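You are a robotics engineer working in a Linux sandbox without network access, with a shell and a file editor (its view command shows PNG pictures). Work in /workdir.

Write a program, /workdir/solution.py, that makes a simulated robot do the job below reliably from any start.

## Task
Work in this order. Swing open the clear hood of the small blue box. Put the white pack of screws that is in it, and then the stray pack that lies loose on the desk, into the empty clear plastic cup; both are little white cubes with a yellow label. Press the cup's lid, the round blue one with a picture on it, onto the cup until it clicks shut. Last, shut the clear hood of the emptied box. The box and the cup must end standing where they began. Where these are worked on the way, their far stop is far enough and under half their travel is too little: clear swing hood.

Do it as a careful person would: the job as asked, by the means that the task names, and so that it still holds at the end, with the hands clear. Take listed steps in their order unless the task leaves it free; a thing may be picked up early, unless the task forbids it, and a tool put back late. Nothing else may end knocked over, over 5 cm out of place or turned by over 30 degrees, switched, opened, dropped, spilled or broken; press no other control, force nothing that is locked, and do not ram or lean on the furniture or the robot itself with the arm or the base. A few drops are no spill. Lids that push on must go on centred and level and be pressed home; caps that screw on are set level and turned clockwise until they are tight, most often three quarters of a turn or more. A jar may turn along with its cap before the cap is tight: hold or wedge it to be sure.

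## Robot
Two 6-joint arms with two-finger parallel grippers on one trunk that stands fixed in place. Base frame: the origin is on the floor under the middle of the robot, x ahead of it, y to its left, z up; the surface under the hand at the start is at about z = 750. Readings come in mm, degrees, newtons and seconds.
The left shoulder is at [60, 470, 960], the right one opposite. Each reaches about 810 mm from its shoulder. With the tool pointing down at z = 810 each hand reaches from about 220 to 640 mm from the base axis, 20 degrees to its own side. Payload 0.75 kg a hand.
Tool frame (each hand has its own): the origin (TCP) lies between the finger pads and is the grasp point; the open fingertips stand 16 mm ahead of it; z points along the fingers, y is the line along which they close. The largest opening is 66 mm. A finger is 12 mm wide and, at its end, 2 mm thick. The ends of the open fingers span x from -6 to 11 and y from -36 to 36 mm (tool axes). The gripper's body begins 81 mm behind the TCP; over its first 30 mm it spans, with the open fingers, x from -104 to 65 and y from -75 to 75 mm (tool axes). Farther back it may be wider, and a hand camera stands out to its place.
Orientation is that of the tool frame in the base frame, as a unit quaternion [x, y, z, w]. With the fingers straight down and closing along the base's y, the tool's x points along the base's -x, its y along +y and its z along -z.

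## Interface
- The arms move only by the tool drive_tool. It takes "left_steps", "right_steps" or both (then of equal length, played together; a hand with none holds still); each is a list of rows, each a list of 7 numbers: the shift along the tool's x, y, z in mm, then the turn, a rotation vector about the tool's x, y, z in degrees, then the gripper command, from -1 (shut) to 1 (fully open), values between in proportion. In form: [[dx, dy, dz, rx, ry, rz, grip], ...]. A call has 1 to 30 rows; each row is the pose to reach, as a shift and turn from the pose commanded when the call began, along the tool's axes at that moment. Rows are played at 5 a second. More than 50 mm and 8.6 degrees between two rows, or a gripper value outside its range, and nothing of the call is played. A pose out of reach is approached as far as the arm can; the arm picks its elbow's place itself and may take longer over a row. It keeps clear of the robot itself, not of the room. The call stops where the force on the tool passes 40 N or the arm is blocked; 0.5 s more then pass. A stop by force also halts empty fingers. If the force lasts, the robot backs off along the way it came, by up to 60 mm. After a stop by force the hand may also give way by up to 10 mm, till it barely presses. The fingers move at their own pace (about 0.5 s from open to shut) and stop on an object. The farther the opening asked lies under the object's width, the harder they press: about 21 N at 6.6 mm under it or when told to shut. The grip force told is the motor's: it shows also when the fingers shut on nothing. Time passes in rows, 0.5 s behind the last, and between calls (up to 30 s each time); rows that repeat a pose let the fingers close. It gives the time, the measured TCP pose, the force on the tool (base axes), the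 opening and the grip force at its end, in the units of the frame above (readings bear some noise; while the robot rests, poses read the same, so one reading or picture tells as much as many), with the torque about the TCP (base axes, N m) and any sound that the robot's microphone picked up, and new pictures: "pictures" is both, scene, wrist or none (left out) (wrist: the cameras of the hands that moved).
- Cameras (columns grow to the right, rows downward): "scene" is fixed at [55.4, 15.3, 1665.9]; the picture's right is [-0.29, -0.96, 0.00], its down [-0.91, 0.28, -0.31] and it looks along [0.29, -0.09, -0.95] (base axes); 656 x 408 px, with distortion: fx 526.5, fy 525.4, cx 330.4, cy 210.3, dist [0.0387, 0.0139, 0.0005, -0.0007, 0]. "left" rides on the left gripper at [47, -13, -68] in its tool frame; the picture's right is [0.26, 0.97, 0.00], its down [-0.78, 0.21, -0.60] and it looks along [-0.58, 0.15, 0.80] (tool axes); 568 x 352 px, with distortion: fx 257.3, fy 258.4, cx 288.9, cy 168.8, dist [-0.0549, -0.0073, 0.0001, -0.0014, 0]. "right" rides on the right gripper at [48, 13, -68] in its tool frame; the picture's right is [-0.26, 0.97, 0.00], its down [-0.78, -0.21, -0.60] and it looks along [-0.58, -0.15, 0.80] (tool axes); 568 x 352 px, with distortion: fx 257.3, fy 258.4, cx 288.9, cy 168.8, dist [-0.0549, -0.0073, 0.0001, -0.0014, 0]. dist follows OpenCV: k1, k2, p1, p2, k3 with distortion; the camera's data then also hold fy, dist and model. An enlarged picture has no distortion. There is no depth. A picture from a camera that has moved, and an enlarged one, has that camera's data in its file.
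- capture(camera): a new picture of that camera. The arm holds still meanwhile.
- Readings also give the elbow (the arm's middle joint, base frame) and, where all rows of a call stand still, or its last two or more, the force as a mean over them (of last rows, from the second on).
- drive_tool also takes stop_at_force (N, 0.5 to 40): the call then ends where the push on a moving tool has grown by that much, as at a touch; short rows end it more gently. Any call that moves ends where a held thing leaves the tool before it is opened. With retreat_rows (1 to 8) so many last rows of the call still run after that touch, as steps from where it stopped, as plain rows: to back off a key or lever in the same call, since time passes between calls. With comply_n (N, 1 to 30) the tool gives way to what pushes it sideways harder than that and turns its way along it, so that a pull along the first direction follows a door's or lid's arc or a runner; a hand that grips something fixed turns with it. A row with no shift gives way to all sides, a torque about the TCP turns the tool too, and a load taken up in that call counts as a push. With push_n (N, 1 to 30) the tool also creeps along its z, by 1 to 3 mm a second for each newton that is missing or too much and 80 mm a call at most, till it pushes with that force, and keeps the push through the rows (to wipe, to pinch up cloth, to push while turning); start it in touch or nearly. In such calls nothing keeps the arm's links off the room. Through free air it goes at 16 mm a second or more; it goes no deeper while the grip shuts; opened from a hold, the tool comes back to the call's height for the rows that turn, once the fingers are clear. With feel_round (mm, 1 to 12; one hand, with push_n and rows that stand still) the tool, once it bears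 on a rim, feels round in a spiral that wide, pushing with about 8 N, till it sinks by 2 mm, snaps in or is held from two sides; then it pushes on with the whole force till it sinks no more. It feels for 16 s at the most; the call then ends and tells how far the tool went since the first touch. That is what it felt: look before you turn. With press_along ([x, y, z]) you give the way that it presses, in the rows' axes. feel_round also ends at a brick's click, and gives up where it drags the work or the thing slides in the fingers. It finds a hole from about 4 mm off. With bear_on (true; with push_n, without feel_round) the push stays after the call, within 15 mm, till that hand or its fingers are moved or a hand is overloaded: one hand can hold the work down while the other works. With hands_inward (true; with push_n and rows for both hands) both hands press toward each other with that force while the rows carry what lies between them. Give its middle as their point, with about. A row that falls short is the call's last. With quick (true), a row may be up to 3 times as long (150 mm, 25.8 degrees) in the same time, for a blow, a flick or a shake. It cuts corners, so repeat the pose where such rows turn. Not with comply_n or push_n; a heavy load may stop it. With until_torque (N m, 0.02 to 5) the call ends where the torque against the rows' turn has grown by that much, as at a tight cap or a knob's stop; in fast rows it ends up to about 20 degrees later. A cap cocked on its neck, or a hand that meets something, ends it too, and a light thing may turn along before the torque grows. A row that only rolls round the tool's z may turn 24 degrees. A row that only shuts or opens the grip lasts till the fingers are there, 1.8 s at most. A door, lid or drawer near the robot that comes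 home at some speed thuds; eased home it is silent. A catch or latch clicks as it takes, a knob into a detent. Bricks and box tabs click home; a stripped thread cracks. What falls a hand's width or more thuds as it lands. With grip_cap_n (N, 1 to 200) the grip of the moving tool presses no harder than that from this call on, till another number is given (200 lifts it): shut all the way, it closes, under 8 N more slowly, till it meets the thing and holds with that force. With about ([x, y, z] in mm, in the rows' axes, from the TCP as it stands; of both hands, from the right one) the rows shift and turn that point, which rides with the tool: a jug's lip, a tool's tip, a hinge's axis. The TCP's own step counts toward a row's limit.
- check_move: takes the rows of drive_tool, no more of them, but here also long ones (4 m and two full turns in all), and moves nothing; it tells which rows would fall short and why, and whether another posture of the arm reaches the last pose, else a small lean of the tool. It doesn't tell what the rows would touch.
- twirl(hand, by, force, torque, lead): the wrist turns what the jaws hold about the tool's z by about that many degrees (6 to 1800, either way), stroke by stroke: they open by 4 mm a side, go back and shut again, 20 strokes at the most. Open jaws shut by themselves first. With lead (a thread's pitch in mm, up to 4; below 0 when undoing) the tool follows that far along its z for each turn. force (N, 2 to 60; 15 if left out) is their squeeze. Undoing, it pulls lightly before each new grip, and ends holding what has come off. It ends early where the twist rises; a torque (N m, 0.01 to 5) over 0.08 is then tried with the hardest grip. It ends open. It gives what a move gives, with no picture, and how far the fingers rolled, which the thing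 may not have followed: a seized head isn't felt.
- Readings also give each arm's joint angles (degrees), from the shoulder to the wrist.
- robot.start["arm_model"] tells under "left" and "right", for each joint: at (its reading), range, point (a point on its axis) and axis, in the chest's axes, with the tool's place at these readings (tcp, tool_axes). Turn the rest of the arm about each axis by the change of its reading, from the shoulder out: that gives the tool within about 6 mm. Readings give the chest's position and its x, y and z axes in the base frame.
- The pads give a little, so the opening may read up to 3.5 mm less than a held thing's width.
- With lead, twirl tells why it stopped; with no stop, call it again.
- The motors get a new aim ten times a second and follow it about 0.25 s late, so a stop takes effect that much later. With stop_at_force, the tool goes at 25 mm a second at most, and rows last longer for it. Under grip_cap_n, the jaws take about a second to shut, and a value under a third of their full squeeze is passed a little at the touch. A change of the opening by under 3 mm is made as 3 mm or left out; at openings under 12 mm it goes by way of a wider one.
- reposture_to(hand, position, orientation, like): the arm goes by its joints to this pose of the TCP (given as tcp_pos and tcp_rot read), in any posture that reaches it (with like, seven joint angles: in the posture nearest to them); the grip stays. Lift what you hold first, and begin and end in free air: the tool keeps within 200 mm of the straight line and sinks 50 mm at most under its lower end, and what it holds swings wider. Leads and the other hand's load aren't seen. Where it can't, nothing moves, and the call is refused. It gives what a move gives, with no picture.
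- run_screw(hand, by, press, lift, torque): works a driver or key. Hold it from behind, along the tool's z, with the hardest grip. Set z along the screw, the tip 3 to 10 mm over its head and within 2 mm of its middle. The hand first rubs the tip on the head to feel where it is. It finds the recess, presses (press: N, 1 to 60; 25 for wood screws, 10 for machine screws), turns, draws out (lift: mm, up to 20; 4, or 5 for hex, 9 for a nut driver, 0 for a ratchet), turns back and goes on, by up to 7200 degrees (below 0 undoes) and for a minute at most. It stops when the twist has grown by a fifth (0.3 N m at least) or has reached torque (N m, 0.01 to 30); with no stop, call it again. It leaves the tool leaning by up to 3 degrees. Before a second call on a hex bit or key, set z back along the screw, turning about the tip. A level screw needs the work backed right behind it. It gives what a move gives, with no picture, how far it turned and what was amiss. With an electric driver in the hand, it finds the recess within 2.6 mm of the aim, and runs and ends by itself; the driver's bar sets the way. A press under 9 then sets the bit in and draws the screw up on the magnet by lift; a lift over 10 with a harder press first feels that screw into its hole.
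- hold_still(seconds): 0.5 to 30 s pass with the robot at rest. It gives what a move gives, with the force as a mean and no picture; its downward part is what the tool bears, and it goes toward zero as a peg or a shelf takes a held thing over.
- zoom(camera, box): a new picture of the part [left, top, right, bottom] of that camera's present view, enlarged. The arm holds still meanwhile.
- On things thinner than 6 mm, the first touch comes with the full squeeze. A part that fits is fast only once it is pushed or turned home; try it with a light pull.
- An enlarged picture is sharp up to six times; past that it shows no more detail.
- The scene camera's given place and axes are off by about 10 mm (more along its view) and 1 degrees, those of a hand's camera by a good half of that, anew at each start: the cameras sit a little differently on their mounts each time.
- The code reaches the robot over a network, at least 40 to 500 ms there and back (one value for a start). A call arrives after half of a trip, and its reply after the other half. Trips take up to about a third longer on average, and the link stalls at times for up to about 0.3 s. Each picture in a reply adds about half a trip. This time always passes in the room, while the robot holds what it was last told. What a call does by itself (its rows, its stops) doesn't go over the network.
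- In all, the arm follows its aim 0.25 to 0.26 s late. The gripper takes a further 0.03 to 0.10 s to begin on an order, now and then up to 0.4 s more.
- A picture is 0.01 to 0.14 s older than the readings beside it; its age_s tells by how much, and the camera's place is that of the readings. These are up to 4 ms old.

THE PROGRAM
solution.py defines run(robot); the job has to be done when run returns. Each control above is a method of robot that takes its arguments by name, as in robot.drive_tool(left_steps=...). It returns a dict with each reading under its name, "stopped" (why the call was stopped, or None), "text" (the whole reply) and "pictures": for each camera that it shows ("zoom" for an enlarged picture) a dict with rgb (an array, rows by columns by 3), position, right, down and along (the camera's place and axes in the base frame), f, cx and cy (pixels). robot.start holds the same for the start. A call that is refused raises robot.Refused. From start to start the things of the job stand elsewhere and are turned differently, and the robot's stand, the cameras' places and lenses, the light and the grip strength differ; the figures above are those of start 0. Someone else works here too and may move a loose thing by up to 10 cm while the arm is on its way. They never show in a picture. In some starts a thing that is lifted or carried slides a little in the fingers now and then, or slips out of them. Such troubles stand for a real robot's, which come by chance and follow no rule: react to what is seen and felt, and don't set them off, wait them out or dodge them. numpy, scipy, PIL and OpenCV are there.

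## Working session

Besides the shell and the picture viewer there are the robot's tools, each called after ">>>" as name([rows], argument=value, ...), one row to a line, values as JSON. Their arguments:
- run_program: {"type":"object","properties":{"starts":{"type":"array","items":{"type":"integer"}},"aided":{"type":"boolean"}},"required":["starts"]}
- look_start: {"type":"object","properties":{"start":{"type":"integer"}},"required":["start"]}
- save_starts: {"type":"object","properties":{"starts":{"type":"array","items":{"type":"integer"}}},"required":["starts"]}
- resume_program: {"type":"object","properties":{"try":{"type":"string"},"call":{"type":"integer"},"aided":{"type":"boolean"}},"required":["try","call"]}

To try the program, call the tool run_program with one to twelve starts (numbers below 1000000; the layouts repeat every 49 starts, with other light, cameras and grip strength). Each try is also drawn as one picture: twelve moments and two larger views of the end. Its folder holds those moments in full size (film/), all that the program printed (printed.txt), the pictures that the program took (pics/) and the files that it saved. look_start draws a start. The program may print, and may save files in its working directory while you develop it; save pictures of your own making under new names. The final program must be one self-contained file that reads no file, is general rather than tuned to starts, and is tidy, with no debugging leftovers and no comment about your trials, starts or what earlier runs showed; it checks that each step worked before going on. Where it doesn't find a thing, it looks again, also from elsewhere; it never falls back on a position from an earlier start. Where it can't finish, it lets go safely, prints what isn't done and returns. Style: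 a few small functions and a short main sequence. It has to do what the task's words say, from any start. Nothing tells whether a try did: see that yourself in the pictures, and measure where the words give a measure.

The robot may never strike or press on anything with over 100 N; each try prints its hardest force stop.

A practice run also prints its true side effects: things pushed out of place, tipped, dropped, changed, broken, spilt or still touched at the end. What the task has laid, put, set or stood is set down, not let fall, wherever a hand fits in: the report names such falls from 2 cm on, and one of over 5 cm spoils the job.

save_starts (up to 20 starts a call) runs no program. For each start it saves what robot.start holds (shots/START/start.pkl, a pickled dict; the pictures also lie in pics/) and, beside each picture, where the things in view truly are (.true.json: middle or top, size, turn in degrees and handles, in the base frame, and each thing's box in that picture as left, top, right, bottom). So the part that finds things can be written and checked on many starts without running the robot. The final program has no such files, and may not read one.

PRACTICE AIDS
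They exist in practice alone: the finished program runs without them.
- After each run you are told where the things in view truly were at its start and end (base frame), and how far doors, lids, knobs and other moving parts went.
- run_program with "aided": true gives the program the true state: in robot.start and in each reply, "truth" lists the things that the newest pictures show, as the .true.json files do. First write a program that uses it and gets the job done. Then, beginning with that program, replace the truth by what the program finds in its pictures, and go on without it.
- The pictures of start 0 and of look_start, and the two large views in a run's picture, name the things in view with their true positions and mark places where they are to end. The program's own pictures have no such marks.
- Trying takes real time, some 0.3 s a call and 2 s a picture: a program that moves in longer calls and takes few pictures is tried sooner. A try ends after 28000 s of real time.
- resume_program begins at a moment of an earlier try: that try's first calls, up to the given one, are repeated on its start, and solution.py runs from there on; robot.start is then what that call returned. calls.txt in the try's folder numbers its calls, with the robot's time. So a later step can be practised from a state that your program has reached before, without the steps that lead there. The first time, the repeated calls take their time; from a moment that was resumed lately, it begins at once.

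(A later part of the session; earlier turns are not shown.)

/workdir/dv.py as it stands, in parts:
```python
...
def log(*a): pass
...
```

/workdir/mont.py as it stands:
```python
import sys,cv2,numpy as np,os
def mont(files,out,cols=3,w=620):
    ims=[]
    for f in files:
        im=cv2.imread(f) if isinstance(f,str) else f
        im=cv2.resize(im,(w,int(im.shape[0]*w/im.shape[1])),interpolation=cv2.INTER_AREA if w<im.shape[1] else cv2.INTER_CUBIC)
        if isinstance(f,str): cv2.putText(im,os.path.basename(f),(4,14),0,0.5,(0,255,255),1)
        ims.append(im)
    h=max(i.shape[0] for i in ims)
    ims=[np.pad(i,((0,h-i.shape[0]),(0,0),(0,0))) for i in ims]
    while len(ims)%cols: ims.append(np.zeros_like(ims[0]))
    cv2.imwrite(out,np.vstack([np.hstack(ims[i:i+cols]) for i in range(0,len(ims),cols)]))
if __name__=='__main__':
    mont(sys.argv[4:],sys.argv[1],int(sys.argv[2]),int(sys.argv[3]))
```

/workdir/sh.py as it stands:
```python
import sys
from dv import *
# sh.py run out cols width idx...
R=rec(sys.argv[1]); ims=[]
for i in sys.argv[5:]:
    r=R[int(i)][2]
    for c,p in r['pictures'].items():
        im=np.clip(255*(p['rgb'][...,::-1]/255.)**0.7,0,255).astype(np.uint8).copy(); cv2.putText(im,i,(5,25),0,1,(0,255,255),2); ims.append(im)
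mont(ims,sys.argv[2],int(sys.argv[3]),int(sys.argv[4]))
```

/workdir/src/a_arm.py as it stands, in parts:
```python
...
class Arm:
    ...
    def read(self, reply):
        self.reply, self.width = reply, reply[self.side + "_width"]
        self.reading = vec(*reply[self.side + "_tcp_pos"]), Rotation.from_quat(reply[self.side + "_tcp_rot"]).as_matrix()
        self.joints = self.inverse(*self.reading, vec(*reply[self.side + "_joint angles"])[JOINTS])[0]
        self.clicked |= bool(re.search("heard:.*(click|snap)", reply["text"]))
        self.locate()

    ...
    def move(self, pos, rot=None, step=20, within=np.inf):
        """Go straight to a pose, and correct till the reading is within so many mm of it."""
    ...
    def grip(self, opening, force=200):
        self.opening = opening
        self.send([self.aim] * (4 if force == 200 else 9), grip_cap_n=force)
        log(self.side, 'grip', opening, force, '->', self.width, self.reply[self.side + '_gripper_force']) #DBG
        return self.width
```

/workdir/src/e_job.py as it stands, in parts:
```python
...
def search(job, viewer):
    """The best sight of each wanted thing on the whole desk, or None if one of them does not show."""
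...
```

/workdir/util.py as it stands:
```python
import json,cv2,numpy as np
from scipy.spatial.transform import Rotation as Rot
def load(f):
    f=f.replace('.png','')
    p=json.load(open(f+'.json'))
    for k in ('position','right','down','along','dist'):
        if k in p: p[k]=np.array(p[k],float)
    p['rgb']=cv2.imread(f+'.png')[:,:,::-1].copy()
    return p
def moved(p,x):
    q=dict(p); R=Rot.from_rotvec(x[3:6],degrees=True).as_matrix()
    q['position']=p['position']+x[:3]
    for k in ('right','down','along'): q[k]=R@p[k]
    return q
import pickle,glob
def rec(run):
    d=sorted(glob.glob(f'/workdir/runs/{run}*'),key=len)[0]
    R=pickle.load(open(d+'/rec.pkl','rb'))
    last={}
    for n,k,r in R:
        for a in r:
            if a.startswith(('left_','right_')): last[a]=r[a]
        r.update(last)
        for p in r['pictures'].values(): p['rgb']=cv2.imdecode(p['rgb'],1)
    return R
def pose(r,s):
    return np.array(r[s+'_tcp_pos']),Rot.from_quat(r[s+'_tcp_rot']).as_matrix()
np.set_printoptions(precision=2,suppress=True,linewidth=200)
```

>>> run_program(starts=[492,514,494,497,498,499,502,506], aided=true)

```text
start 492: the program ran to its end; ended at 988 s after 426 calls; force stops 0; side effects: none; picture: runs/040_start492/film.png
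truly, at the start (base frame, mm): clear swing hood middle [468.0, 75.0, 803.0], turned to -0.0 degrees (shut 0.0, open 72.0); sealed pack of screws middle [467.0, 75.0, 765.0], turned -90.0 degrees; clear water cup middle [437.0, -6.0, 795.0], turned 179.0 degrees; sealed pack of screws middle [379.0, -285.0, 761.0], turned -128.0 degrees; blue cup lid middle [430.0, -250.0, 863.0], turned -90.0 degrees; blue bottle cap middle [538.0, 279.0, 1061.0], turned -50.0 degrees; white talc bottle middle [430.0, -250.0, 803.0], turned -90.0 degrees; large water bottle middle [538.0, 279.0, 907.0], turned -50.0 degrees; blue swing-hood box middle [479.0, 75.0, 772.0], turned -90.0 degrees; loudspeaker module middle [534.0, -168.0, 755.0], turned -87.0 degrees; white phone battery middle [583.0, -146.0, 755.0], turned -87.0 degrees; opened grey phone middle [597.0, -145.0, 753.0], turned -87.0 degrees; used tissue wad middle [596.0, -201.0, 753.0]; red precision screwdriver middle [609.0, -46.0, 754.0], turned -131.0 degrees; steel wristwatch middle [732.0, 63.0, 899.0], turned -62.0 degrees; black main board middle [647.0, -142.0, 755.0], turned -87.0 degrees
truly, at the end (base frame, mm): clear swing hood middle [478.0, 74.0, 797.0], turned to 72.0 degrees (shut 0.0, open 72.0); sealed pack of screws middle [428.0, -81.0, 782.0], turned 128.0 degrees; clear water cup middle [427.0, -82.0, 795.0], turned 178.0 degrees; sealed pack of screws middle [359.0, 1.0, 761.0], turned -180.0 degrees; blue bottle cap middle [538.0, 279.0, 1061.0], turned -50.0 degrees; large water bottle middle [538.0, 279.0, 907.0], turned -50.0 degrees; black head mount plate middle [524.0, -494.0, 758.0], turned -86.0 degrees; short side strap middle [522.0, -459.0, 757.0]; black head strap middle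 [568.0, -496.0, 759.0]; light blue taped cable middle [536.0, -653.0, 713.0]; blue cup lid middle [430.0, -250.0, 863.0], turned -90.0 degrees
truly, parts that move: clear swing hood turns from 0 (shut) to 72 (open) degrees: -0 at the start, -0 to 72 on the way, 72 at the end; watch bracelet end turns from 0 (shut) to 100 (open) degrees: -0 at the start, -0 to -0 on the way, -0 at the end
Trouble: the cup is not where it was
Trouble: the cup is not where it was
Trouble: the cup is not where it was
Trouble: there is no way for the cup
Trouble: the cup is not where it was
The cup does not show.
Trouble: a thing is not to be seen
Not done: put the stray pack into the cup, press the lid onto the cup, bring the cup back, shut the hood, leave the cup where it began

start 514: the program ran to its end; ended at 1146 s after 460 calls; force stops 0; side effects: none; picture: runs/040_start514/film.png
truly, at the start (base frame, mm): clear swing hood middle [518.0, 75.0, 803.0], turned to -0.0 degrees (shut 0.0, open 72.0); sealed pack of screws middle [517.0, 75.0, 765.0], turned -90.0 degrees; clear water cup middle [566.0, -44.0, 795.0], turned -1.0 degrees; sealed pack of screws middle [282.0, -263.0, 761.0], turned -30.0 degrees; large water bottle middle [588.0, 279.0, 907.0], turned -50.0 degrees; blue cup lid middle [480.0, -250.0, 863.0], turned -90.0 degrees; blue swing-hood box middle [529.0, 75.0, 772.0], turned -90.0 degrees; white talc bottle middle [480.0, -250.0, 803.0], turned -90.0 degrees
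truly, at the end (base frame, mm): clear swing hood middle [527.0, 74.0, 797.0], turned to 72.0 degrees (shut 0.0, open 72.0); sealed pack of screws middle [477.0, -75.0, 782.0], turned -136.0 degrees; clear water cup middle [477.0, -74.0, 795.0], turned 0.0 degrees; sealed pack of screws middle [620.0, -53.0, 763.0], turned -25.0 degrees; large water bottle middle [588.0, 279.0, 907.0], turned -50.0 degrees; black head mount plate middle [574.0, -494.0, 758.0], turned -86.0 degrees; short side strap middle [572.0, -459.0, 757.0]; blue cup lid middle [480.0, -250.0, 863.0], turned -90.0 degrees; light blue taped cable middle [586.0, -653.0, 713.0]; black head strap middle [618.0, -496.0, 759.0]
truly, parts that move: clear swing hood turns from 0 (shut) to 72 (open) degrees: -0 at the start, -0 to 72 on the way, 72 at the end; watch bracelet end turns from 0 (shut) to 100 (open) degrees: -0 at the start, -0 to -0 on the way, -0 at the end
Trouble: the cup is not where it was
Trouble: the cup is not where it was
Trouble: the cup is not where it was
Trouble: the cup is not where it was
The cup does not show.
Trouble: a thing is not to be seen
Trouble: the stray is not in the cup
The cup does not show.
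Trouble: a thing is not to be seen
Not done: put the stray pack into the cup, press the lid onto the cup, bring the cup back, shut the hood, leave the cup where it began

start 494: the program ran to its end; ended at 940 s after 380 calls; force stops 0; side effects: none; picture: runs/040_start494/film.png
truly, at the start (base frame, mm): clear swing hood middle [468.0, 75.0, 803.0], turned to -0.0 degrees (shut 0.0, open 72.0); sealed pack of screws middle [467.0, 75.0, 765.0], turned -90.0 degrees; clear water cup middle [394.0, -167.0, 795.0], turned -61.0 degrees; sealed pack of screws middle [286.0, -129.0, 761.0], turned -5.0 degrees; blue cup lid middle [430.0, -250.0, 863.0], turned -90.0 degrees; white talc bottle middle [430.0, -250.0, 803.0], turned -90.0 degrees; blue bottle cap middle [538.0, 279.0, 1061.0], turned -50.0 degrees; large water bottle middle [538.0, 279.0, 907.0], turned -50.0 degrees; blue swing-hood box middle [479.0, 75.0, 772.0], turned -90.0 degrees; loudspeaker module middle [534.0, -168.0, 755.0], turned -87.0 degrees; white phone battery middle [583.0, -146.0, 755.0], turned -87.0 degrees; opened grey phone middle [597.0, -145.0, 753.0], turned -87.0 degrees; used tissue wad middle [596.0, -201.0, 753.0]; red precision screwdriver middle [609.0, -46.0, 754.0], turned -131.0 degrees
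truly, at the end (base frame, mm): clear swing hood middle [481.0, 75.0, 797.0], turned to 71.8 degrees (shut 0.0, open 72.0); sealed pack of screws middle [392.0, -166.0, 782.0], turned -164.0 degrees; clear water cup middle [392.0, -167.0, 795.0], turned -62.0 degrees; sealed pack of screws middle [298.0, -204.0, 761.0], turned 133.0 degrees; blue bottle cap middle [538.0, 279.0, 1061.0], turned -50.0 degrees; large water bottle middle [538.0, 279.0, 907.0], turned -50.0 degrees; black head mount plate middle [524.0, -494.0, 758.0], turned -86.0 degrees; short side strap middle [522.0, -459.0, 757.0]; black head strap middle [568.0, -496.0, 759.0]; light blue taped cable middle [536.0, -653.0, 713.0]; blue cup lid middle [430.0, -250.0, 863.0], turned -90.0 degrees
truly, parts that move: clear swing hood turns from 0 (shut) to 72 (open) degrees: -0 at the start, -0 to 72 on the way, 71.8 at the end; watch bracelet end turns from 0 (shut) to 100 (open) degrees: -0 at the start, -0 to -0 on the way, -0 at the end
Trouble: the cup is not where it was
Trouble: the cup is not where it was
Trouble: the cup is not where it was
The cup does not show.
Trouble: a thing is not to be seen
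Trouble: the cup is not where it was
The cup does not show.
Trouble: a thing is not to be seen
Not done: put the stray pack into the cup, press the lid onto the cup, bring the cup back, shut the hood, leave the cup where it began

start 497: the program ran to its end; ended at 1134 s after 542 calls; force stops 0; side effects: water cup was pushed out of place; picture: runs/040_start497/film.png
truly, at the start (base frame, mm): clear swing hood middle [468.0, 25.0, 803.0], turned to -0.0 degrees (shut 0.0, open 72.0); sealed pack of screws middle [467.0, 25.0, 765.0], turned -90.0 degrees; clear water cup middle [379.0, -175.0, 795.0], turned 100.0 degrees; sealed pack of screws middle [304.0, -185.0, 761.0], turned 147.0 degrees; large water bottle middle [538.0, 229.0, 907.0], turned -50.0 degrees; blue cup lid middle [430.0, -300.0, 863.0], turned -90.0 degrees; blue swing-hood box middle [479.0, 25.0, 772.0], turned -90.0 degrees; white talc bottle middle [430.0, -300.0, 803.0], turned -90.0 degrees; red precision screwdriver middle [609.0, -96.0, 754.0], turned -131.0 degrees; steel wristwatch middle [732.0, 12.0, 899.0], turned -62.0 degrees; loudspeaker module middle [534.0, -218.0, 755.0], turned -87.0 degrees; small black screwdriver middle [654.0, -7.0, 753.0], turned 58.0 degrees; watch bracelet end middle [760.0, 28.0, 897.0], turned to -0.0 degrees (shut 0.0, open 100.0); blue pry stick middle [673.0, -35.0, 753.0], turned -120.0 degrees; clear tool bag middle [675.0, -31.0, 755.0]
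truly, at the end (base frame, mm): clear swing hood middle [481.0, 20.0, 797.0], turned to 72.0 degrees (shut 0.0, open 72.0); sealed pack of screws middle [323.0, -149.0, 783.0], turned 128.0 degrees; clear water cup middle [322.0, -150.0, 795.0], turned 100.0 degrees; sealed pack of screws middle [320.0, -253.0, 761.0], turned -75.0 degrees; black head mount plate middle [524.0, -545.0, 758.0], turned -86.0 degrees; blue cup lid middle [430.0, -300.0, 863.0], turned -90.0 degrees; short side strap middle [522.0, -509.0, 757.0]; large water bottle middle [538.0, 229.0, 907.0], turned -50.0 degrees; black head strap middle [568.0, -547.0, 759.0]; white talc bottle middle [430.0, -300.0, 803.0], turned -90.0 degrees; light blue taped cable middle [536.0, -703.0, 713.0]
truly, parts that move: clear swing hood turns from 0 (shut) to 72 (open) degrees: -0 at the start, -0 to 72 on the way, 72 at the end; watch bracelet end turns from 0 (shut) to 100 (open) degrees: -0 at the start, -0 to -0 on the way, -0 at the end
Trouble: the cup is not where it was
Trouble: the cup is not where it was
Trouble: the cup is not where it was
Trouble: the cup is not where it was
The cup does not show.
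Trouble: the stray is not where it was
Trouble: the cup is not where it was
Not done: put the stray pack into the cup, press the lid onto the cup, bring the cup back, shut the hood, leave the cup where it began

start 498: the program ran to its end; ended at 512 s after 244 calls; force stops 0; side effects: none; picture: runs/040_start498/film.png
truly, at the start (base frame, mm): clear swing hood middle [518.0, 125.0, 803.0], turned to -0.0 degrees (shut 0.0, open 72.0); sealed pack of screws middle [517.0, 125.0, 765.0], turned -90.0 degrees; clear water cup middle [430.0, -89.0, 795.0], turned 37.0 degrees; sealed pack of screws middle [324.0, -119.0, 761.0], turned -154.0 degrees; blue cup lid middle [480.0, -200.0, 863.0], turned -90.0 degrees; white talc bottle middle [480.0, -200.0, 803.0], turned -90.0 degrees; loudspeaker module middle [584.0, -118.0, 755.0], turned -87.0 degrees; blue bottle cap middle [588.0, 329.0, 1061.0], turned -50.0 degrees; white phone battery middle [633.0, -96.0, 755.0], turned -87.0 degrees; used tissue wad middle [646.0, -151.0, 753.0]; opened grey phone middle [647.0, -95.0, 753.0], turned -87.0 degrees; blue swing-hood box middle [529.0, 125.0, 772.0], turned -90.0 degrees; large water bottle middle [588.0, 329.0, 907.0], turned -50.0 degrees; red precision screwdriver middle [659.0, 4.0, 754.0], turned -131.0 degrees; green main board middle [666.0, -250.0, 755.0], turned 112.0 degrees
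truly, at the end (base frame, mm): clear swing hood middle [523.0, 120.0, 803.0], turned to -0.0 degrees (shut 0.0, open 72.0); clear water cup middle [428.0, -89.0, 795.0], turned 35.0 degrees; large water bottle middle [588.0, 329.0, 907.0], turned -50.0 degrees; black head mount plate middle [574.0, -445.0, 758.0], turned -86.0 degrees; light blue taped cable middle [586.0, -603.0, 713.0]; short side strap middle [572.0, -409.0, 757.0]
truly, parts that move: clear swing hood turns from 0 (shut) to 72 (open) degrees: -0 at the start, -0 to 72 on the way, -0 at the end; watch bracelet end turns from 0 (shut) to 100 (open) degrees: -0 at the start, -0 to -0 on the way, -0 at the end
Done.

start 499: the program ran to its end; ended at 916 s after 430 calls; force stops 0; side effects: none; picture: runs/040_start499/film.png
truly, at the start (base frame, mm): clear swing hood middle [518.0, 75.0, 803.0], turned to -0.0 degrees (shut 0.0, open 72.0); sealed pack of screws middle [517.0, 75.0, 765.0], turned -90.0 degrees; clear water cup middle [408.0, -180.0, 795.0], turned -30.0 degrees; sealed pack of screws middle [308.0, -332.0, 761.0], turned -63.0 degrees; blue bottle cap middle [588.0, 279.0, 1061.0], turned -50.0 degrees; blue cup lid middle [480.0, -250.0, 863.0], turned -90.0 degrees; blue swing-hood box middle [529.0, 75.0, 772.0], turned -90.0 degrees; large water bottle middle [588.0, 279.0, 907.0], turned -50.0 degrees; white talc bottle middle [480.0, -250.0, 803.0], turned -90.0 degrees; red precision screwdriver middle [659.0, -46.0, 754.0], turned -131.0 degrees
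truly, at the end (base frame, mm): clear swing hood middle [527.0, 75.0, 797.0], turned to 72.0 degrees (shut 0.0, open 72.0); sealed pack of screws middle [408.0, -179.0, 782.0], turned -135.0 degrees; clear water cup middle [408.0, -180.0, 795.0], turned -31.0 degrees; sealed pack of screws middle [439.0, -45.0, 761.0], turned -45.0 degrees; blue bottle cap middle [588.0, 279.0, 1061.0], turned -50.0 degrees; large water bottle middle [588.0, 279.0, 907.0], turned -50.0 degrees; black head mount plate middle [574.0, -495.0, 758.0], turned -86.0 degrees; short side strap middle [572.0, -459.0, 757.0]; blue cup lid middle [480.0, -250.0, 863.0], turned -90.0 degrees
truly, parts that move: clear swing hood turns from 0 (shut) to 72 (open) degrees: -0 at the start, -0 to 72 on the way, 72 at the end; watch bracelet end turns from 0 (shut) to 100 (open) degrees: -0 at the start, -0 to -0 on the way, -0 at the end
Trouble: the cup is not where it was
Trouble: the stray is not where it was
Trouble: the cup is not where it was
Trouble: the cup is not where it was
The cup does not show.
Trouble: a thing is not to be seen
Trouble: the cup is not where it was
The cup does not show.
Trouble: a thing is not to be seen
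Not done: put the stray pack into the cup, press the lid onto the cup, bring the cup back, shut the hood, leave the cup where it began

start 502: the program ran to its end; ended at 949 s after 423 calls; force stops 0; side effects: none; picture: runs/040_start502/film.png
truly, at the start (base frame, mm): clear swing hood middle [468.0, 25.0, 803.0], turned to -0.0 degrees (shut 0.0, open 72.0); sealed pack of screws middle [467.0, 25.0, 765.0], turned -90.0 degrees; clear water cup middle [290.0, -185.0, 795.0], turned -46.0 degrees; sealed pack of screws middle [288.0, -375.0, 761.0], turned -125.0 degrees; blue cup lid middle [430.0, -300.0, 863.0], turned -90.0 degrees; blue swing-hood box middle [479.0, 25.0, 772.0], turned -90.0 degrees; blue bottle cap middle [538.0, 229.0, 1061.0], turned -50.0 degrees; large water bottle middle [538.0, 229.0, 907.0], turned -50.0 degrees; white talc bottle middle [430.0, -300.0, 803.0], turned -90.0 degrees; red precision screwdriver middle [609.0, -96.0, 754.0], turned -131.0 degrees; loudspeaker module middle [534.0, -218.0, 755.0], turned -87.0 degrees; white phone battery middle [583.0, -196.0, 755.0], turned -87.0 degrees; opened grey phone middle [597.0, -195.0, 753.0], turned -87.0 degrees
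truly, at the end (base frame, mm): clear swing hood middle [475.0, 25.0, 797.0], turned to 72.0 degrees (shut 0.0, open 72.0); sealed pack of screws middle [291.0, -184.0, 781.0], turned -136.0 degrees; clear water cup middle [290.0, -185.0, 795.0], turned -46.0 degrees; sealed pack of screws middle [349.0, -143.0, 763.0], turned 88.0 degrees; blue bottle cap middle [538.0, 229.0, 1061.0], turned -50.0 degrees; black head mount plate middle [524.0, -545.0, 758.0], turned -86.0 degrees; large water bottle middle [538.0, 229.0, 907.0], turned -50.0 degrees; blue cup lid middle [430.0, -300.0, 863.0], turned -90.0 degrees; short side strap middle [522.0, -509.0, 757.0]; black head strap middle [568.0, -547.0, 759.0]; white talc bottle middle [430.0, -300.0, 803.0], turned -90.0 degrees; light blue taped cable middle [536.0, -703.0, 713.0]
truly, parts that move: clear swing hood turns from 0 (shut) to 72 (open) degrees: -0 at the start, -0 to 72 on the way, 72 at the end; watch bracelet end turns from 0 (shut) to 100 (open) degrees: -0 at the start, -0 to -0 on the way, -0 at the end
Trouble: the stray is not where it was
Trouble: the right arm was stopped: out of reach
Trouble: the right arm was stopped: out of reach
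Trouble: the cup is not where it was
Trouble: the cup is not where it was
Trouble: the stray is not in the cup
Not done: put the stray pack into the cup, press the lid onto the cup, bring the cup back, shut the hood, leave the cup where it began

start 506: the program ran to its end; ended at 469 s after 247 calls; force stops 0; side effects: none; picture: runs/040_start506/film.png
truly, at the start (base frame, mm): clear swing hood middle [468.0, 75.0, 803.0], turned to -0.0 degrees (shut 0.0, open 72.0); sealed pack of screws middle [467.0, 75.0, 765.0], turned -90.0 degrees; clear water cup middle [403.0, -97.0, 795.0], turned 44.0 degrees; sealed pack of screws middle [323.0, -70.0, 761.0], turned 29.0 degrees; blue cup lid middle [430.0, -250.0, 863.0], turned -90.0 degrees; white talc bottle middle [430.0, -250.0, 803.0], turned -90.0 degrees; blue bottle cap middle [538.0, 279.0, 1061.0], turned -50.0 degrees; large water bottle middle [538.0, 279.0, 907.0], turned -50.0 degrees; blue swing-hood box middle [479.0, 75.0, 772.0], turned -90.0 degrees; loudspeaker module middle [534.0, -168.0, 755.0], turned -87.0 degrees; white phone battery middle [583.0, -146.0, 755.0], turned -87.0 degrees; used tissue wad middle [596.0, -201.0, 753.0]; opened grey phone middle [597.0, -145.0, 753.0], turned -87.0 degrees; green main board middle [616.0, -300.0, 755.0], turned 112.0 degrees; red precision screwdriver middle [609.0, -46.0, 754.0], turned -131.0 degrees; black main board middle [646.0, -142.0, 755.0], turned -87.0 degrees
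truly, at the end (base frame, mm): clear swing hood middle [473.0, 74.0, 803.0], turned to -0.0 degrees (shut 0.0, open 72.0); clear water cup middle [403.0, -97.0, 795.0], turned 44.0 degrees; blue bottle cap middle [538.0, 279.0, 1061.0], turned -50.0 degrees; large water bottle middle [538.0, 279.0, 907.0], turned -50.0 degrees; black head mount plate middle [524.0, -495.0, 758.0], turned -86.0 degrees; short side strap middle [522.0, -459.0, 757.0]; black head strap middle [568.0, -497.0, 759.0]; white talc bottle cap middle [430.0, -250.0, 855.0], turned -90.0 degrees; light blue taped cable middle [536.0, -653.0, 713.0]
truly, parts that move: clear swing hood turns from 0 (shut) to 72 (open) degrees: -0 at the start, -0 to 72 on the way, -0 at the end; warmer switch slides from 0 (shut) to 16 (open) mm: -0 at the start, -0 to -0 on the way, -0 at the end; watch bracelet end turns from 0 (shut) to 100 (open) degrees: -0 at the start, -0 to -0 on the way, -0 at the end
Done.
```

```bash
cd /workdir; for s in 492 514 494 497 499 502; do echo == $s; grep -B3 TROUBLE runs/040_start$s/log.txt | grep -E 'sight|TROUBLE|STOP' | cut -c1-150 | head -14; done
```

```text
== 492
[185] right sight cup [453.7 -55.1 840.8] [-0.3 -0.6 -0. ] [] 0.26
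[185] TROUBLE the cup is not where it was [('hood', 72.0, [465.0, 75.0, 788.0]), ('screws', [428.0, -81.0, 782.0], 7), ('cup', [427.0, -82.0, 795.0], 
[235] right sight cup [453.9 -78.4 841.1] [-3.1  0.5  0.2] [] 0.27
[235] TROUBLE the cup is not where it was [('hood', 72.0, [465.0, 75.0, 788.0]), ('screws', [428.0, -81.0, 782.0], 7), ('cup', [427.0, -82.0, 795.0], 
[282] right sight cup [455.6 -75.4 841.9] [-3.1  1.  -0.4] [] 0.24
[282] TROUBLE the cup is not where it was [('hood', 72.0, [465.0, 75.0, 788.0]), ('screws', [428.0, -81.0, 782.0], 7), ('cup', [427.0, -82.0, 795.0], 
[341] right sight cup [ 453.9 -249.4  839.5] [ 3.7  1.7 -0.1] [] 0.49
[341] TROUBLE there is no way for the cup [('hood', 72.0, [465.0, 75.0, 788.0]), ('screws', [428.0, -81.0, 782.0], 7), ('cup', [427.0, -82.0, 795.0], 
[382] right sight cup [461.3 -70.4 842.7] [-2.3 -2.8 -0.1] [] 0.25
[382] TROUBLE the cup is not where it was [('hood', 72.0, [465.0, 75.0, 788.0]), ('screws', [428.0, -81.0, 782.0], 7), ('cup', [427.0, -82.0, 795.0], 
[423] TROUBLE a thing is not to be seen [('hood', 72.0, [465.0, 75.0, 788.0]), ('screws', [428.0, -81.0, 782.0], 7), ('cup', [427.0, -82.0, 795.0], 0)
== 514
[146] right sight cup [517.5 -94.5 838.6] [-5.1  1.8 -0. ] [] 0.19
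[146] TROUBLE the cup is not where it was [('hood', 72.0, [514.0, 74.0, 788.0]), ('screws', [493.0, -97.0, 880.0], 4), ('cup', [477.0, -74.0, 795.0], 
[222] right sight cup [524.1 -95.8 840. ] [-0.2 -4.4  0.1] [] 0.22
[222] TROUBLE the cup is not where it was [('hood', 72.0, [514.0, 74.0, 788.0]), ('screws', [477.0, -75.0, 782.0], 5), ('cup', [477.0, -74.0, 795.0], 
[273] right sight cup [524.5 -89.  836.7] [-3.4 -4.3 -0.3] [] 0.26
[273] TROUBLE the cup is not where it was [('hood', 72.0, [514.0, 74.0, 788.0]), ('screws', [477.0, -75.0, 782.0], 5), ('cup', [477.0, -74.0, 795.0], 
[324] right sight cup [520.4 -97.9 839. ] [-1.3 -4.   0.2] [] 0.2
[324] TROUBLE the cup is not where it was [('hood', 72.0, [514.0, 74.0, 788.0]), ('screws', [477.0, -75.0, 782.0], 5), ('cup', [477.0, -74.0, 795.0], 
[366] TROUBLE a thing is not to be seen [('hood', 72.0, [514.0, 74.0, 788.0]), ('screws', [477.0, -75.0, 782.0], 5), ('cup', [477.0, -74.0, 795.0], 0)
[420] right sight cup [560.3 -64.1 839.3] [ 5.5 -3.8  0.2] [] 0.4
[421] TROUBLE the stray is not in the cup [('hood', 72.0, [514.0, 74.0, 788.0]), ('screws', [477.0, -75.0, 782.0], 5), ('cup', [477.0, -74.0, 795.0], 
[457] TROUBLE a thing is not to be seen [('hood', 72.0, [514.0, 74.0, 788.0]), ('screws', [477.0, -75.0, 782.0], 5), ('cup', [477.0, -74.0, 795.0], 0)
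== 494
[147] right sight cup [ 381.7 -122.3  838.2] [ 0.1 -1.8  0. ] [] 0.12
[147] TROUBLE the cup is not where it was [('hood', 71.8, [468.0, 76.0, 788.0]), ('screws', [392.0, -166.0, 782.0], 5), ('cup', [392.0, -167.0, 795.0]
[198] right sight cup [ 396.1 -172.1  840. ] [-0.4  1.6  0. ] [] 0.22
[198] TROUBLE the cup is not where it was [('hood', 71.8, [468.0, 76.0, 788.0]), ('screws', [392.0, -166.0, 782.0], 5), ('cup', [392.0, -167.0, 795.0]
[249] right sight cup [ 398.2 -173.2  839.8] [ 0.2  0.2 -0. ] [] 0.2
[249] TROUBLE the cup is not where it was [('hood', 71.8, [468.0, 76.0, 788.0]), ('screws', [392.0, -166.0, 782.0], 5), ('cup', [392.0, -167.0, 795.0]
[291] TROUBLE a thing is not to be seen [('hood', 71.8, [468.0, 76.0, 788.0]), ('screws', [392.0, -166.0, 782.0], 5), ('cup', [392.0, -167.0, 795.0], 
[335] right sight cup [ 419.6 -186.8  840.9] [-3.3 -1.6 -0.1] [] 0.09
[335] TROUBLE the cup is not where it was [('hood', 71.8, [468.0, 76.0, 788.0]), ('screws', [392.0, -166.0, 782.0], 5), ('cup', [392.0, -167.0, 795.0]
[377] TROUBLE a thing is not to be seen [('hood', 71.8, [468.0, 76.0, 788.0]), ('screws', [392.0, -166.0, 782.0], 5), ('cup', [392.0, -167.0, 795.0], 
== 497
[165] right sight cup [ 421.3 -146.7  839.8] [ 0.6 -2.1 -0. ] [] 0.23
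[165] TROUBLE the cup is not where it was [('hood', 72.0, [468.0, 21.0, 788.0]), ('screws', [379.0, -174.0, 783.0], 7), ('cup', [379.0, -175.0, 795.0]
[217] right sight cup [ 425.7 -159.5  840.6] [-0.1 -5.6 -0.1] [] 0.18
[217] TROUBLE the cup is not where it was [('hood', 72.0, [468.0, 21.0, 788.0]), ('screws', [379.0, -174.0, 783.0], 7), ('cup', [379.0, -175.0, 795.0]
[268] right sight cup [ 422.5 -155.8  837.7] [0.2 1.  0.1] [] 0.16
[268] TROUBLE the cup is not where it was [('hood', 72.0, [468.0, 21.0, 788.0]), ('screws', [379.0, -174.0, 783.0], 7), ('cup', [379.0, -175.0, 795.0]
[348] right sight cup [ 426.8 -147.2  839.5] [ 4.  -2.7  0.1] [] 0.22
[348] TROUBLE the cup is not where it was [('hood', 72.0, [468.0, 21.0, 788.0]), ('screws', [379.0, -174.0, 783.0], 7), ('cup', [379.0, -175.0, 795.0]
[423] right sight pack [ 313.9 -234.1  770.7] [ -0.2   0.6 -42.3] [] 0.13
[423] TROUBLE the stray is not where it was [('hood', 72.0, [468.0, 21.0, 788.0]), ('screws', [379.0, -174.0, 783.0], 7), ('cup', [379.0, -175.0, 795.
[532] right sight cup [ 363.7 -124.4  841.1] [ 2.9  2.5 -0.1] [] 0.2
[532] TROUBLE the cup is not where it was [('hood', 72.0, [468.0, 21.0, 788.0]), ('screws', [323.0, -149.0, 783.0], 6), ('cup', [322.0, -150.0, 795.0]
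== 499
[119] right sight cup [ 442.4 -148.7  839.4] [ 2.4  0.7 -0. ] [] 0.24
[119] TROUBLE the cup is not where it was [('hood', 72.0, [513.0, 75.0, 788.0]), ('screws', [429.0, -165.0, 878.0], 15), ('cup', [408.0, -180.0, 795.0
[186] right sight pack [ 310.7 -321.   771.8] [-0.1  0.8 34. ] [] 0.14
[186] TROUBLE the stray is not where it was [('hood', 72.0, [513.0, 75.0, 788.0]), ('screws', [408.0, -179.0, 782.0], 5), ('cup', [408.0, -180.0, 795.
[248] right sight cup [ 445.7 -142.8  841.2] [ 1.8  1.4 -0. ] [] 0.26
[248] TROUBLE the cup is not where it was [('hood', 72.0, [513.0, 75.0, 788.0]), ('screws', [408.0, -179.0, 782.0], 5), ('cup', [408.0, -180.0, 795.0]
[299] right sight cup [ 412.6 -172.6  839.4] [-1.4  4.  -0.1] [] 0.26
[299] TROUBLE the cup is not where it was [('hood', 72.0, [513.0, 75.0, 788.0]), ('screws', [408.0, -179.0, 782.0], 5), ('cup', [408.0, -180.0, 795.0]
[341] TROUBLE a thing is not to be seen [('hood', 72.0, [513.0, 75.0, 788.0]), ('screws', [408.0, -179.0, 782.0], 5), ('cup', [408.0, -180.0, 795.0], 
[385] right sight cup [ 444.1 -141.4  838.4] [ 0.2  3.6 -0.1] [] 0.18
[385] TROUBLE the cup is not where it was [('hood', 72.0, [513.0, 75.0, 788.0]), ('screws', [408.0, -179.0, 782.0], 5), ('cup', [408.0, -180.0, 795.0]
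[427] TROUBLE a thing is not to be seen [('hood', 72.0, [513.0, 75.0, 788.0]), ('screws', [408.0, -179.0, 782.0], 5), ('cup', [408.0, -180.0, 795.0], 
== 502
[133] right sight pack [ 292.9 -383.6  771.2] [ -0.1   0.1 -23.3] [] 0.23
[133] TROUBLE the stray is not where it was [('hood', 72.0, [462.0, 25.0, 788.0]), ('screws', [291.0, -184.0, 781.0], 7), ('cup', [290.0, -185.0, 795.
[167] right sight pack [ 221.1 -318.8  770.1] [ -0.7   0.1 -34.5] [] 0.98
[168] TROUBLE the right arm was stopped: out of reach [('hood', 72.0, [462.0, 25.0, 788.0]), ('screws', [291.0, -184.0, 781.0], 7), ('cup', [290.0, -1
[202] right sight pack [ 220.9 -318.5  770.1] [ -0.4   0.2 -34.6] [] 0.98
[203] TROUBLE the right arm was stopped: out of reach [('hood', 72.0, [462.0, 25.0, 788.0]), ('screws', [291.0, -184.0, 781.0], 7), ('cup', [290.0, -1
[275] right sight cup [ 339.9 -171.9  840.7] [-2.2  2.8 -0. ] [] 0.23
[275] TROUBLE the cup is not where it was [('hood', 72.0, [462.0, 25.0, 788.0]), ('screws', [291.0, -184.0, 781.0], 7), ('cup', [290.0, -185.0, 795.0]
[329] right sight cup [ 357.  -158.1  840. ] [-0.2  1.5  0. ] [] 0.27
[329] TROUBLE the cup is not where it was [('hood', 72.0, [462.0, 25.0, 788.0]), ('screws', [291.0, -184.0, 781.0], 7), ('cup', [290.0, -185.0, 795.0]
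[418] right sight cup [ 338.1 -162.   837.7] [-1.   1.1  0. ] [] 0.16
[419] TROUBLE the stray is not in the cup [('hood', 72.0, [462.0, 25.0, 788.0]), ('screws', [291.0, -184.0, 781.0], 7), ('cup', [290.0, -185.0, 795.0]
```

```bash
cd /workdir; python sh.py 040_start494 v/a.png 3 480 147 198 249; cp v/a.png v/b.png; grep -E 'sight cup|->|TROUBLE' runs/040_start494/log.txt | cut -c1-140 | head -40; echo; grep -n -E '^\[(16[5-8]|20[0-3])\]' runs/040_start502/log.txt | cut -c1-220
```

```text
[19]    -> [475.5  79.3 758. ] off [ 0.   0.1  0.2 -1.2  0.1 -0.8] TRUE err [3.5 4.3] -0.0
[22]    -> [473.2  77.8 758. ] off [ 0.   0.   0.2 -1.1 -0.1 -2.4] TRUE err [1.2 2.8] -0.0
[30] right sight cup [ 392.9 -171.4  840.2] [-2.  -0.7 -0. ] [] 0.63
[30]    -> [ 388.5 -162.3  839.5] off [ 0.   0.1  0.2  1.6 -0.7 -0. ] TRUE err [-5.5  4.7] 
[37]    -> [473.3  78.  758. ] off [ 0.   0.   0.2 -1.1 -0.1 -2.4] TRUE err [1.3 3. ] -0.0
[40]    -> [472.9  77.4 758. ] off [ 0.   0.   0.3 -1.1 -0.2 -2.5] TRUE err [0.9 2.4] -0.0
[52] left grip 66.0 200 -> 66.0 0.0
[57]    -> [465.8  80.8 758. ] off [ 0.   0.   0.3 -1.1 -0.3 -2.5] TRUE err [0.8 1.8] 17.1
[66]    -> [464.6  80.6 758. ] off [ 0.   0.   0.3 -1.  -0.2 -2.4] TRUE err [0.6 1.6] 60.9
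[75]    -> [468.   78.2 758. ] off [ 0.  -0.   0.3 -1.  -0.2 -2.4] TRUE err [1.  2.2] 72.0
[79]    -> [464.1  80.  758. ] off [ 0.  -0.1  0.1 -0.5  0.6 -1.9] TRUE err [-2.9  4. ] 72.0
[81]    -> [466.   80.2 758. ] off [-0.  -0.1  0.3 -0.7  0.5 -2. ] TRUE err [-1.   4.2] 72.0
[82]    -> [458.5  80.  775.5] off [-0.  -0.2  0.3 -0.7  0.6 -2. ] TRUE err [-0.5  4. ] 
[90] left grip 0 16 -> 25.4 13.0
[98] left grip 41.4 200 -> 41.2 0.0
[108]    -> [328.7  34.3 771.5] off [ 0.  -0.1  0.2  1.9 -0.4  0. ] TRUE err [-8.3  0.3] 
[110]    -> [329.2  36.1 771.5] off [-0.   0.1  0.1  2.1 -0.7 -0. ] TRUE err [-7.8  2.1] 
[112]    -> [329.5  38.  771.5] off [-0.   0.   0.3  2.2 -1.  -0.6] TRUE err [-7.5  4. ] 
[115] right grip 0 16 -> 25.1 15.1
[120] right sight cup [ 389.9 -162.4  840.3] [-0.8 -0.3 -0. ] [] 0.34
[120]    -> [ 389.8 -161.5  839.5] off [-0.   0.   0.4  2.3 -1.2 -0.9] TRUE err [-4.2  5.5] 
[122] right sight cup [ 389.7 -160.7  837.5] [-0.8 -0.4  0. ] [] 0.46
[122]    -> [ 389.2 -160.1  839.5] off [-0.  -0.   0.4  2.5 -1.2 -0.8] TRUE err [-4.8  6.9] 
[125] right grip 32.1 200 -> 32.3 0.1
[128] right sight cup [ 386.6 -161.9  839.7] [ 0.1 -0.1  0. ] [] 0.69
[128]    -> [ 386.5 -161.9  839.5] off [-0.   0.   0.4  2.5 -1.2 -0.8] TRUE err [-5.5  5.1] 
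[133]    -> [ 279.  -123.5  771.5] off [-0.   0.   0.3  2.5 -1.1 -0.7] TRUE err [-7.   5.5] 
[135]    -> [ 280.  -123.6  771.5] off [-0.   0.   0.3  2.5 -1.   0. ] TRUE err [-6.   5.4] 
[137]    -> [ 279.8 -123.6  771.5] off [-0.   0.   0.3  2.5 -1.   0. ] TRUE err [-6.2  5.4] 
[140] right grip 0 16 -> 25.1 14.3
[145] right sight cup [ 386.2 -135.2  841.4] [ 3.1  1.4 -0. ] [] 0.34
[145]    -> [ 386.4 -135.8  839.5] off [-0.  -0.   0.4  2.4 -1.1 -0.1] TRUE err [-5.6 31.2] 
[147] right sight cup [ 381.7 -122.3  838.2] [ 0.1 -1.8  0. ] [] 0.12
[147] TROUBLE the cup is not where it was [('hood', 71.8, [468.0, 76.0, 788.0]), ('screws', [392.0, -166.0, 782.0], 5), ('cup', [392.0, -167
[152] right grip 41.1 200 -> 41.2 0.1
[170]    -> [466.1  82.5 758. ] off [-0.  -0.2  0.3 -0.7  0.5 -1.9] TRUE err [-1.9  6.5] 71.8
[173]    -> [467.1  80.5 758. ] off [-0.  -0.1  0.3 -0.7  0.4 -1.8] TRUE err [-0.9  4.5] 71.8
[181] right sight cup [ 383.8 -158.1  840.4] [ 0.1  0.4 -0. ] [] 0.59
[181]    -> [ 383.7 -158.6  839.5] off [-0.  -0.1  0.5  2.3 -1.1 -0.1] TRUE err [-8.3  8.4] 
[184]    -> [312.  -38.8 771.5] off [-0.  -0.1  0.5  2.3 -1.1 -0.1] TRUE err [-8.   5.2] 

182:[165] right sight pack [ 221.1 -318.9  772. ] [ -2.3   0.2 -34.6] [] 0.98
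183:[165]    -> [ 221.  -318.9  771.5] off [-0.  -0.8  1.   1.7 -1.4  2.7] TRUE err [-0.  -0.9] 
184:[166] right move [ 221.  -318.9  861.5] err [-1.   1.2  1.1] [ 0.3 -0.3  0.4] F [1.9 0.3 7.5] w 66.1
185:[167] right sight pack [ 221.1 -318.8  770.1] [ -0.7   0.1 -34.5] [] 0.98
186:[167]    -> [ 221.1 -318.6  771.5] off [-0.  -0.7  1.   1.7 -1.4  2.9] TRUE err [ 0.1 -0.6] 
187:[168] TROUBLE the right arm was stopped: out of reach [('hood', 72.0, [462.0, 25.0, 788.0]), ('screws', [291.0, -184.0, 781.0], 7), ('cup', [290.0, -185.0, 795.0], 0), ('screws', [221.0, -318.0, 761.0], 0), ('lid', [
217:[200] right sight pack [ 220.8 -319.   771.7] [ -2.4   0.3 -34.7] [] 0.98
218:[200]    -> [ 220.7 -319.   771.5] off [-0.  -0.8  1.1  1.7 -1.4  2.9] TRUE err [-0.3 -1. ] 
219:[201] right move [ 220.7 -319.   861.5] err [-1.1  2.2 -0.5] [-0.1 -0.1 -0.1] F [3.5 0.4 6.8] w 66.1
220:[202] right sight pack [ 220.9 -318.5  770.1] [ -0.4   0.2 -34.6] [] 0.98
221:[202]    -> [ 220.7 -318.3  771.5] off [-0.  -0.8  1.1  1.8 -1.4  3.1] TRUE err [-0.3 -0.3] 
222:[203] TROUBLE the right arm was stopped: out of reach [('hood', 72.0, [462.0, 25.0, 788.0]), ('screws', [291.0, -184.0, 781.0], 7), ('cup', [290.0, -185.0, 795.0], 0), ('screws', [221.0, -318.0, 761.0], 0), ('lid', [
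```

View /workdir/v/b.png

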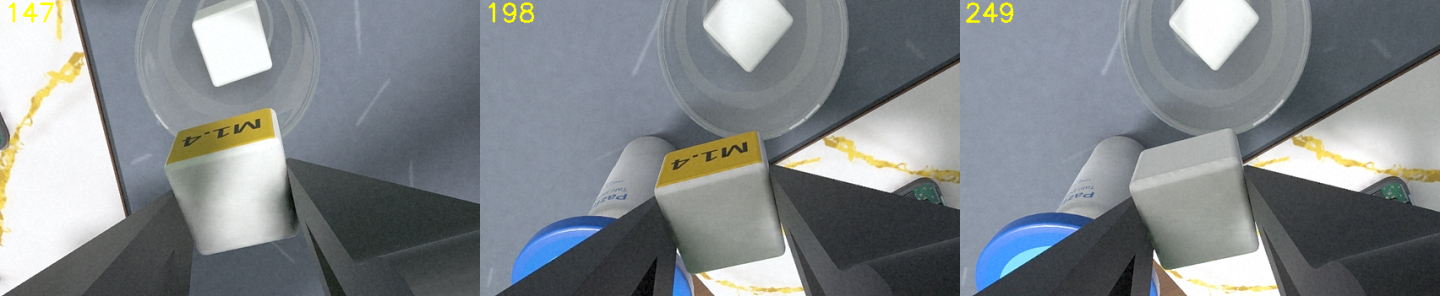

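```bash
cd /workdir; python - <<'EOF'
from dv import *
R=rec('040_start502')
for i in (166,168,203):
    print(i,R[i][0],[l for l in R[i][2]['text'].split('\n') if 'reach' in l or 'tcp' in l or 'joint' in l][:6])
EOF
sed -n 222,262p runs/040_start502/log.txt | cut -c1-160 | grep -v -- '->'
python - <<'EOF'
import re,glob
L=[]
for d in sorted(glob.glob('/workdir/runs/03[1-9]*')):
    w=66
    ls=open(d+'/log.txt').read().split('\n')
    for j,l in enumerate(ls):
        m=re.search(r'right (move.* w|grip.*->) ([\d.]+)',l)
        if m: w=float(m[2])
        m=re.search(r'right sight cup .* ([\d.]+)$',l)
        if m and w<30: 
            n=sum('right sight cup' in x for x in ls[j-3:j])
            L.append((n,float(m[1]),d[-14:],ls[j+1][-25:]))
import numpy as np
for n in (0,1):
    print(n,len([1 for x in L if x[0]==n]),np.percentile([x[1] for x in L if x[0]==n],[0,2,5,10,25,50]))
print(sorted(L,key=lambda x:x[1])[:12])
EOF
```

```text
166 drive_tool ['left_tcp_pos: [248.1, 417.9, 1046.7]', 'left_tcp_rot: [0.071, 0.995, -0.067, -0.016]', 'left_joint angles: [7.5, -30.6, 0.0, 121.4, 7.8, 90.7, -0.7]', 'right_tcp_pos: [223.8, -320.0, 863.8]', 'right_tcp_rot: [-0.494, 0.869, -0.012, -0.003]', 'right_joint angles: [43.6, -10.7, 0.0, 143.0, -1.6, 48.4, -14.6]']
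168 drive_tool ['left_tcp_pos: [248.2, 417.8, 1046.9]', 'left_tcp_rot: [0.071, 0.995, -0.067, -0.016]', 'left_joint angles: [7.5, -30.6, 0.0, 121.4, 7.8, 90.7, -0.8]', 'right_tcp_pos: [223.8, -320.1, 828.4]', 'right_tcp_rot: [-0.495, 0.869, -0.011, -0.008]', 'right_joint angles: [43.3, -3.7, 0.0, 145.3, -1.5, 39.6, -14.9]']
203 drive_tool ['left_tcp_pos: [247.6, 419.0, 1045.6]', 'left_tcp_rot: [0.074, 0.995, -0.063, -0.018]', 'left_joint angles: [7.7, -30.6, 0.0, 121.6, 7.3, 90.7, -0.8]', 'right_tcp_pos: [223.0, -317.8, 831.1]', 'right_tcp_rot: [-0.492, 0.87, -0.011, -0.007]', 'right_joint angles: [43.9, -4.2, 0.0, 145.1, -1.6, 40.3, -13.9]']
[203] TROUBLE the right arm was stopped: out of reach [('hood', 72.0, [462.0, 25.0, 788.0]), ('screws', [291.0, -184.0, 781.0], 7), ('cup', [290.0, -185.0, 795.
[204] right move [ 219.3 -316.1  890.6] err [ 0.6 -2.3 -1.5] [-0.   0.2  0.4] F [-1.1  0.5 -9.6] w 66.1
[205] right move [ 219.9 -318.4  930. ] err [-1.2 -1.2 -0.8] [-0.2 -0.2 -0.3] F [  1.   -0.7 -11. ] w 66.1
[206] right swing [ 309.7 -617.3 1010. ] err [ 0.6 -0.8 -0.4] low 934.36
[207] right swing [ 280.  -599.8 1040. ] err [ 0.9 -1.  -2.9] low 1022.62
[208] right move [ 280.  -599.8 1040. ] err [ 0.4  0.4 -0.5] [ 0.1  0.2 -0.2] F [-0.1 -0.4 -9.2] w 66.1
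[209] left swing [ 248.   249.4 1010. ] err [-0.9 -0.6  0.7] low 1010.0
[210] left swing [ 192.8  314.2 1010. ] err [-1.1 -0.1  4.5] low 1010.0
[211] left move [ 192.8  314.2 1010. ] err [-1.9  0.4  0.9] [-0.3  0.  -0.2] F [-1.2 -1.5  5.4] w 66.1
[213] left swing [ 305.5  315.9 1010. ] err [-0.  -0.1  1.8] low 1010.0
[214] left swing [ 363.   279.8 1010. ] err [-1.1  1.   0.9] low 1010.0
[215] left move [ 363.   279.8 1010. ] err [-0.9  0.9  1.1] [-0.2 -0.1 -0.2] F [-11.4   6.1  -6.2] w 66.1
[217] left swing [ 224.1  134.7 1010. ] err [0.8 1.1 0.5] low 1010.0
[218] left move [ 224.1  134.7 1010. ] err [ 0.2 -0.2  1.2] [ 0.  -0.6  0.1] F [-5.7 12.7 -3.7] w 66.1
[220] left swing [ 388.8  110.7 1010. ] err [-1.3 -0.6  1.5] low 1010.0
[221] left move [ 388.8  110.7 1010. ] err [ 0.1 -0.2  0.6] [-0.1  0.  -0.2] F [ 3.6 -4.4  7.1] w 66.1
[223] left swing [ 255.7  256.2 1010. ] err [0.3 1.7 3.5] low 1010.0
[224] left swing [ 260.   440.2 1040. ] err [-3.1  1.7  3. ] low 1017.92
[225] left move [ 260.   440.2 1040. ] err [-0.8  1.5 -0.9] [-1.3  0.2  0.2] F [-8.5  2.5 -6.6] w 66.1
[226] right swing [ 310.  -616.8 1010. ] err [ 1.2 -0.6 -1.4] low 1010.0
[227] right swing [ 192.7 -314.2 1010. ] err [ 0.4 -4.2  0.7] low 1009.51
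[228] right move [ 192.7 -314.2 1010. ] err [-0.6 -1.8 -1.2] [-0.2  0.   0.5] F [-4.4 -7.9 -5.6] w 66.1
[230] right swing [ 305.6 -315.7 1010. ] err [-0.7  0.3 -2. ] low 1010.0
[231] right swing [ 362.9 -279.7 1010. ] err [ 0.8 -1.4 -0.6] low 1009.84
[232] right move [ 362.9 -279.7 1010. ] err [-1.1  0.8 -0.9] [-0.3  0.3  0.3] F [8.9 4.5 4.2] w 66.1
[234] right swing [ 305.1 -314.8 1010. ] err [-0.5 -1.4 -2.1] low 1010.0
[235] right swing [ 146.5 -443.6 1010. ] err [ 1.  -2.8  0.8] low 1010.0
[236] right move [ 146.5 -443.6 1010. ] err [-0.  -2.5  0.5] [ 0.  -0.6  0.1] F [-6.1 -5.1 -6.5] w 66.1
[238] right swing [ 341.9 -424.  1010. ] err [ 0.6  1.2 -2.6] low 1010.0
[239] right move [ 341.9 -424.  1010. ] err [ 1.1  0.3 -2.3] [-0.1  0.3  0.1] F [ 0.6  2.4 -5. ] w 66.1
[240] survey box 758.0 [487.2  51.  758.8] [16.7 19.5 26.1 27.8 42.9 55.7] TRUE err [25.2 26. ] 72.0
[240] survey lid 866.0 [ 428.5 -297.7  866.3] [27.1 28.7 30.6 33.8 80.8 86. ] TRUE err [-1.5  2.3] 
[240] survey cup 839.5 [ 286.8 -186.   840.4] [26.1 30.9 35.1 35.3 37.8 52. ] TRUE err [-3.2 -1. ] 
[240] survey stray 771.5 [ 220.4 -318.1  772. ] [39.1 42.2 50.2 62.3 74.3 86.8] TRUE err [-0.6 -0.1] 
[241] right swing [ 346.2 -423.2 1010. ] err [-0.5 -0.4 -1.8] low 1010.0
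[242] right swing [ 280.  -599.8 1040. ] err [ 1.2 -0.4 -1. ] low 1012.52
[243] right move [ 280.  -599.8 1040. ] err [ 1.2 -0.6  0.4] [ 0.  -0.2 -0.2] F [ 9.3 -5.3  3.8] w 66.1
[244] left swing [ 261.1  261.2 1010. ] err [-0.7 -0.1  1.9] low 1010.0
[245] left swing [407.8 108.7 936.1] err [-0.1 -0.2  0.3] low 936.14
[246] left move [407.8 108.7 936.1] err [ 0.1 -1.1  0.4] [ 0.1 -0.3 -0.3] F [-9.  13.6 -1.3] w 66.1
[247] left sight box [486.6  49.2 758.6] [0.  1.  2.9] [72.8] 0.56
0 66 [0.29   0.38   0.4225 0.45   0.5    0.555 ]
1 64 [0.4    0.41   0.4115 0.426  0.4675 0.53  ]
[(0, 0.29, 'ns/032_start44', '80.0, -250.0, 863.0], 0)]'), (0, 0.38, 'ns/033_start21', '.5] TRUE err [ 1.  -0.1] '), (0, 0.38, 'ns/033_start44', '.4] TRUE err [-8.5  0.8] '), (1, 0.4, 'ns/031_start27', '] TRUE err [  2.7 -12.7] '), (1, 0.41, 'ns/031_start14', '.2] TRUE err [ 2.1 -7.1] '), (1, 0.41, 's/039_start519', '.6] TRUE err [-4.6 -0.4] '), (1, 0.41, 's/039_start527', '.9] TRUE err [-1.4 -8.8] '), (1, 0.42, 'ns/033_start21', '-3.1] TRUE err [1.4 0.4] '), (0, 0.42, 'ns/033_start35', '.2] TRUE err [-8.6 -2. ] '), (1, 0.42, 'ns/033_start44', '.3] TRUE err [-8.   1.2] '), (1, 0.42, 's/039_start530', '.1] TRUE err [-2.1  1.5] '), (0, 0.43, 'ns/032_start31', '.2] TRUE err [-4.  14.8] ')]
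```

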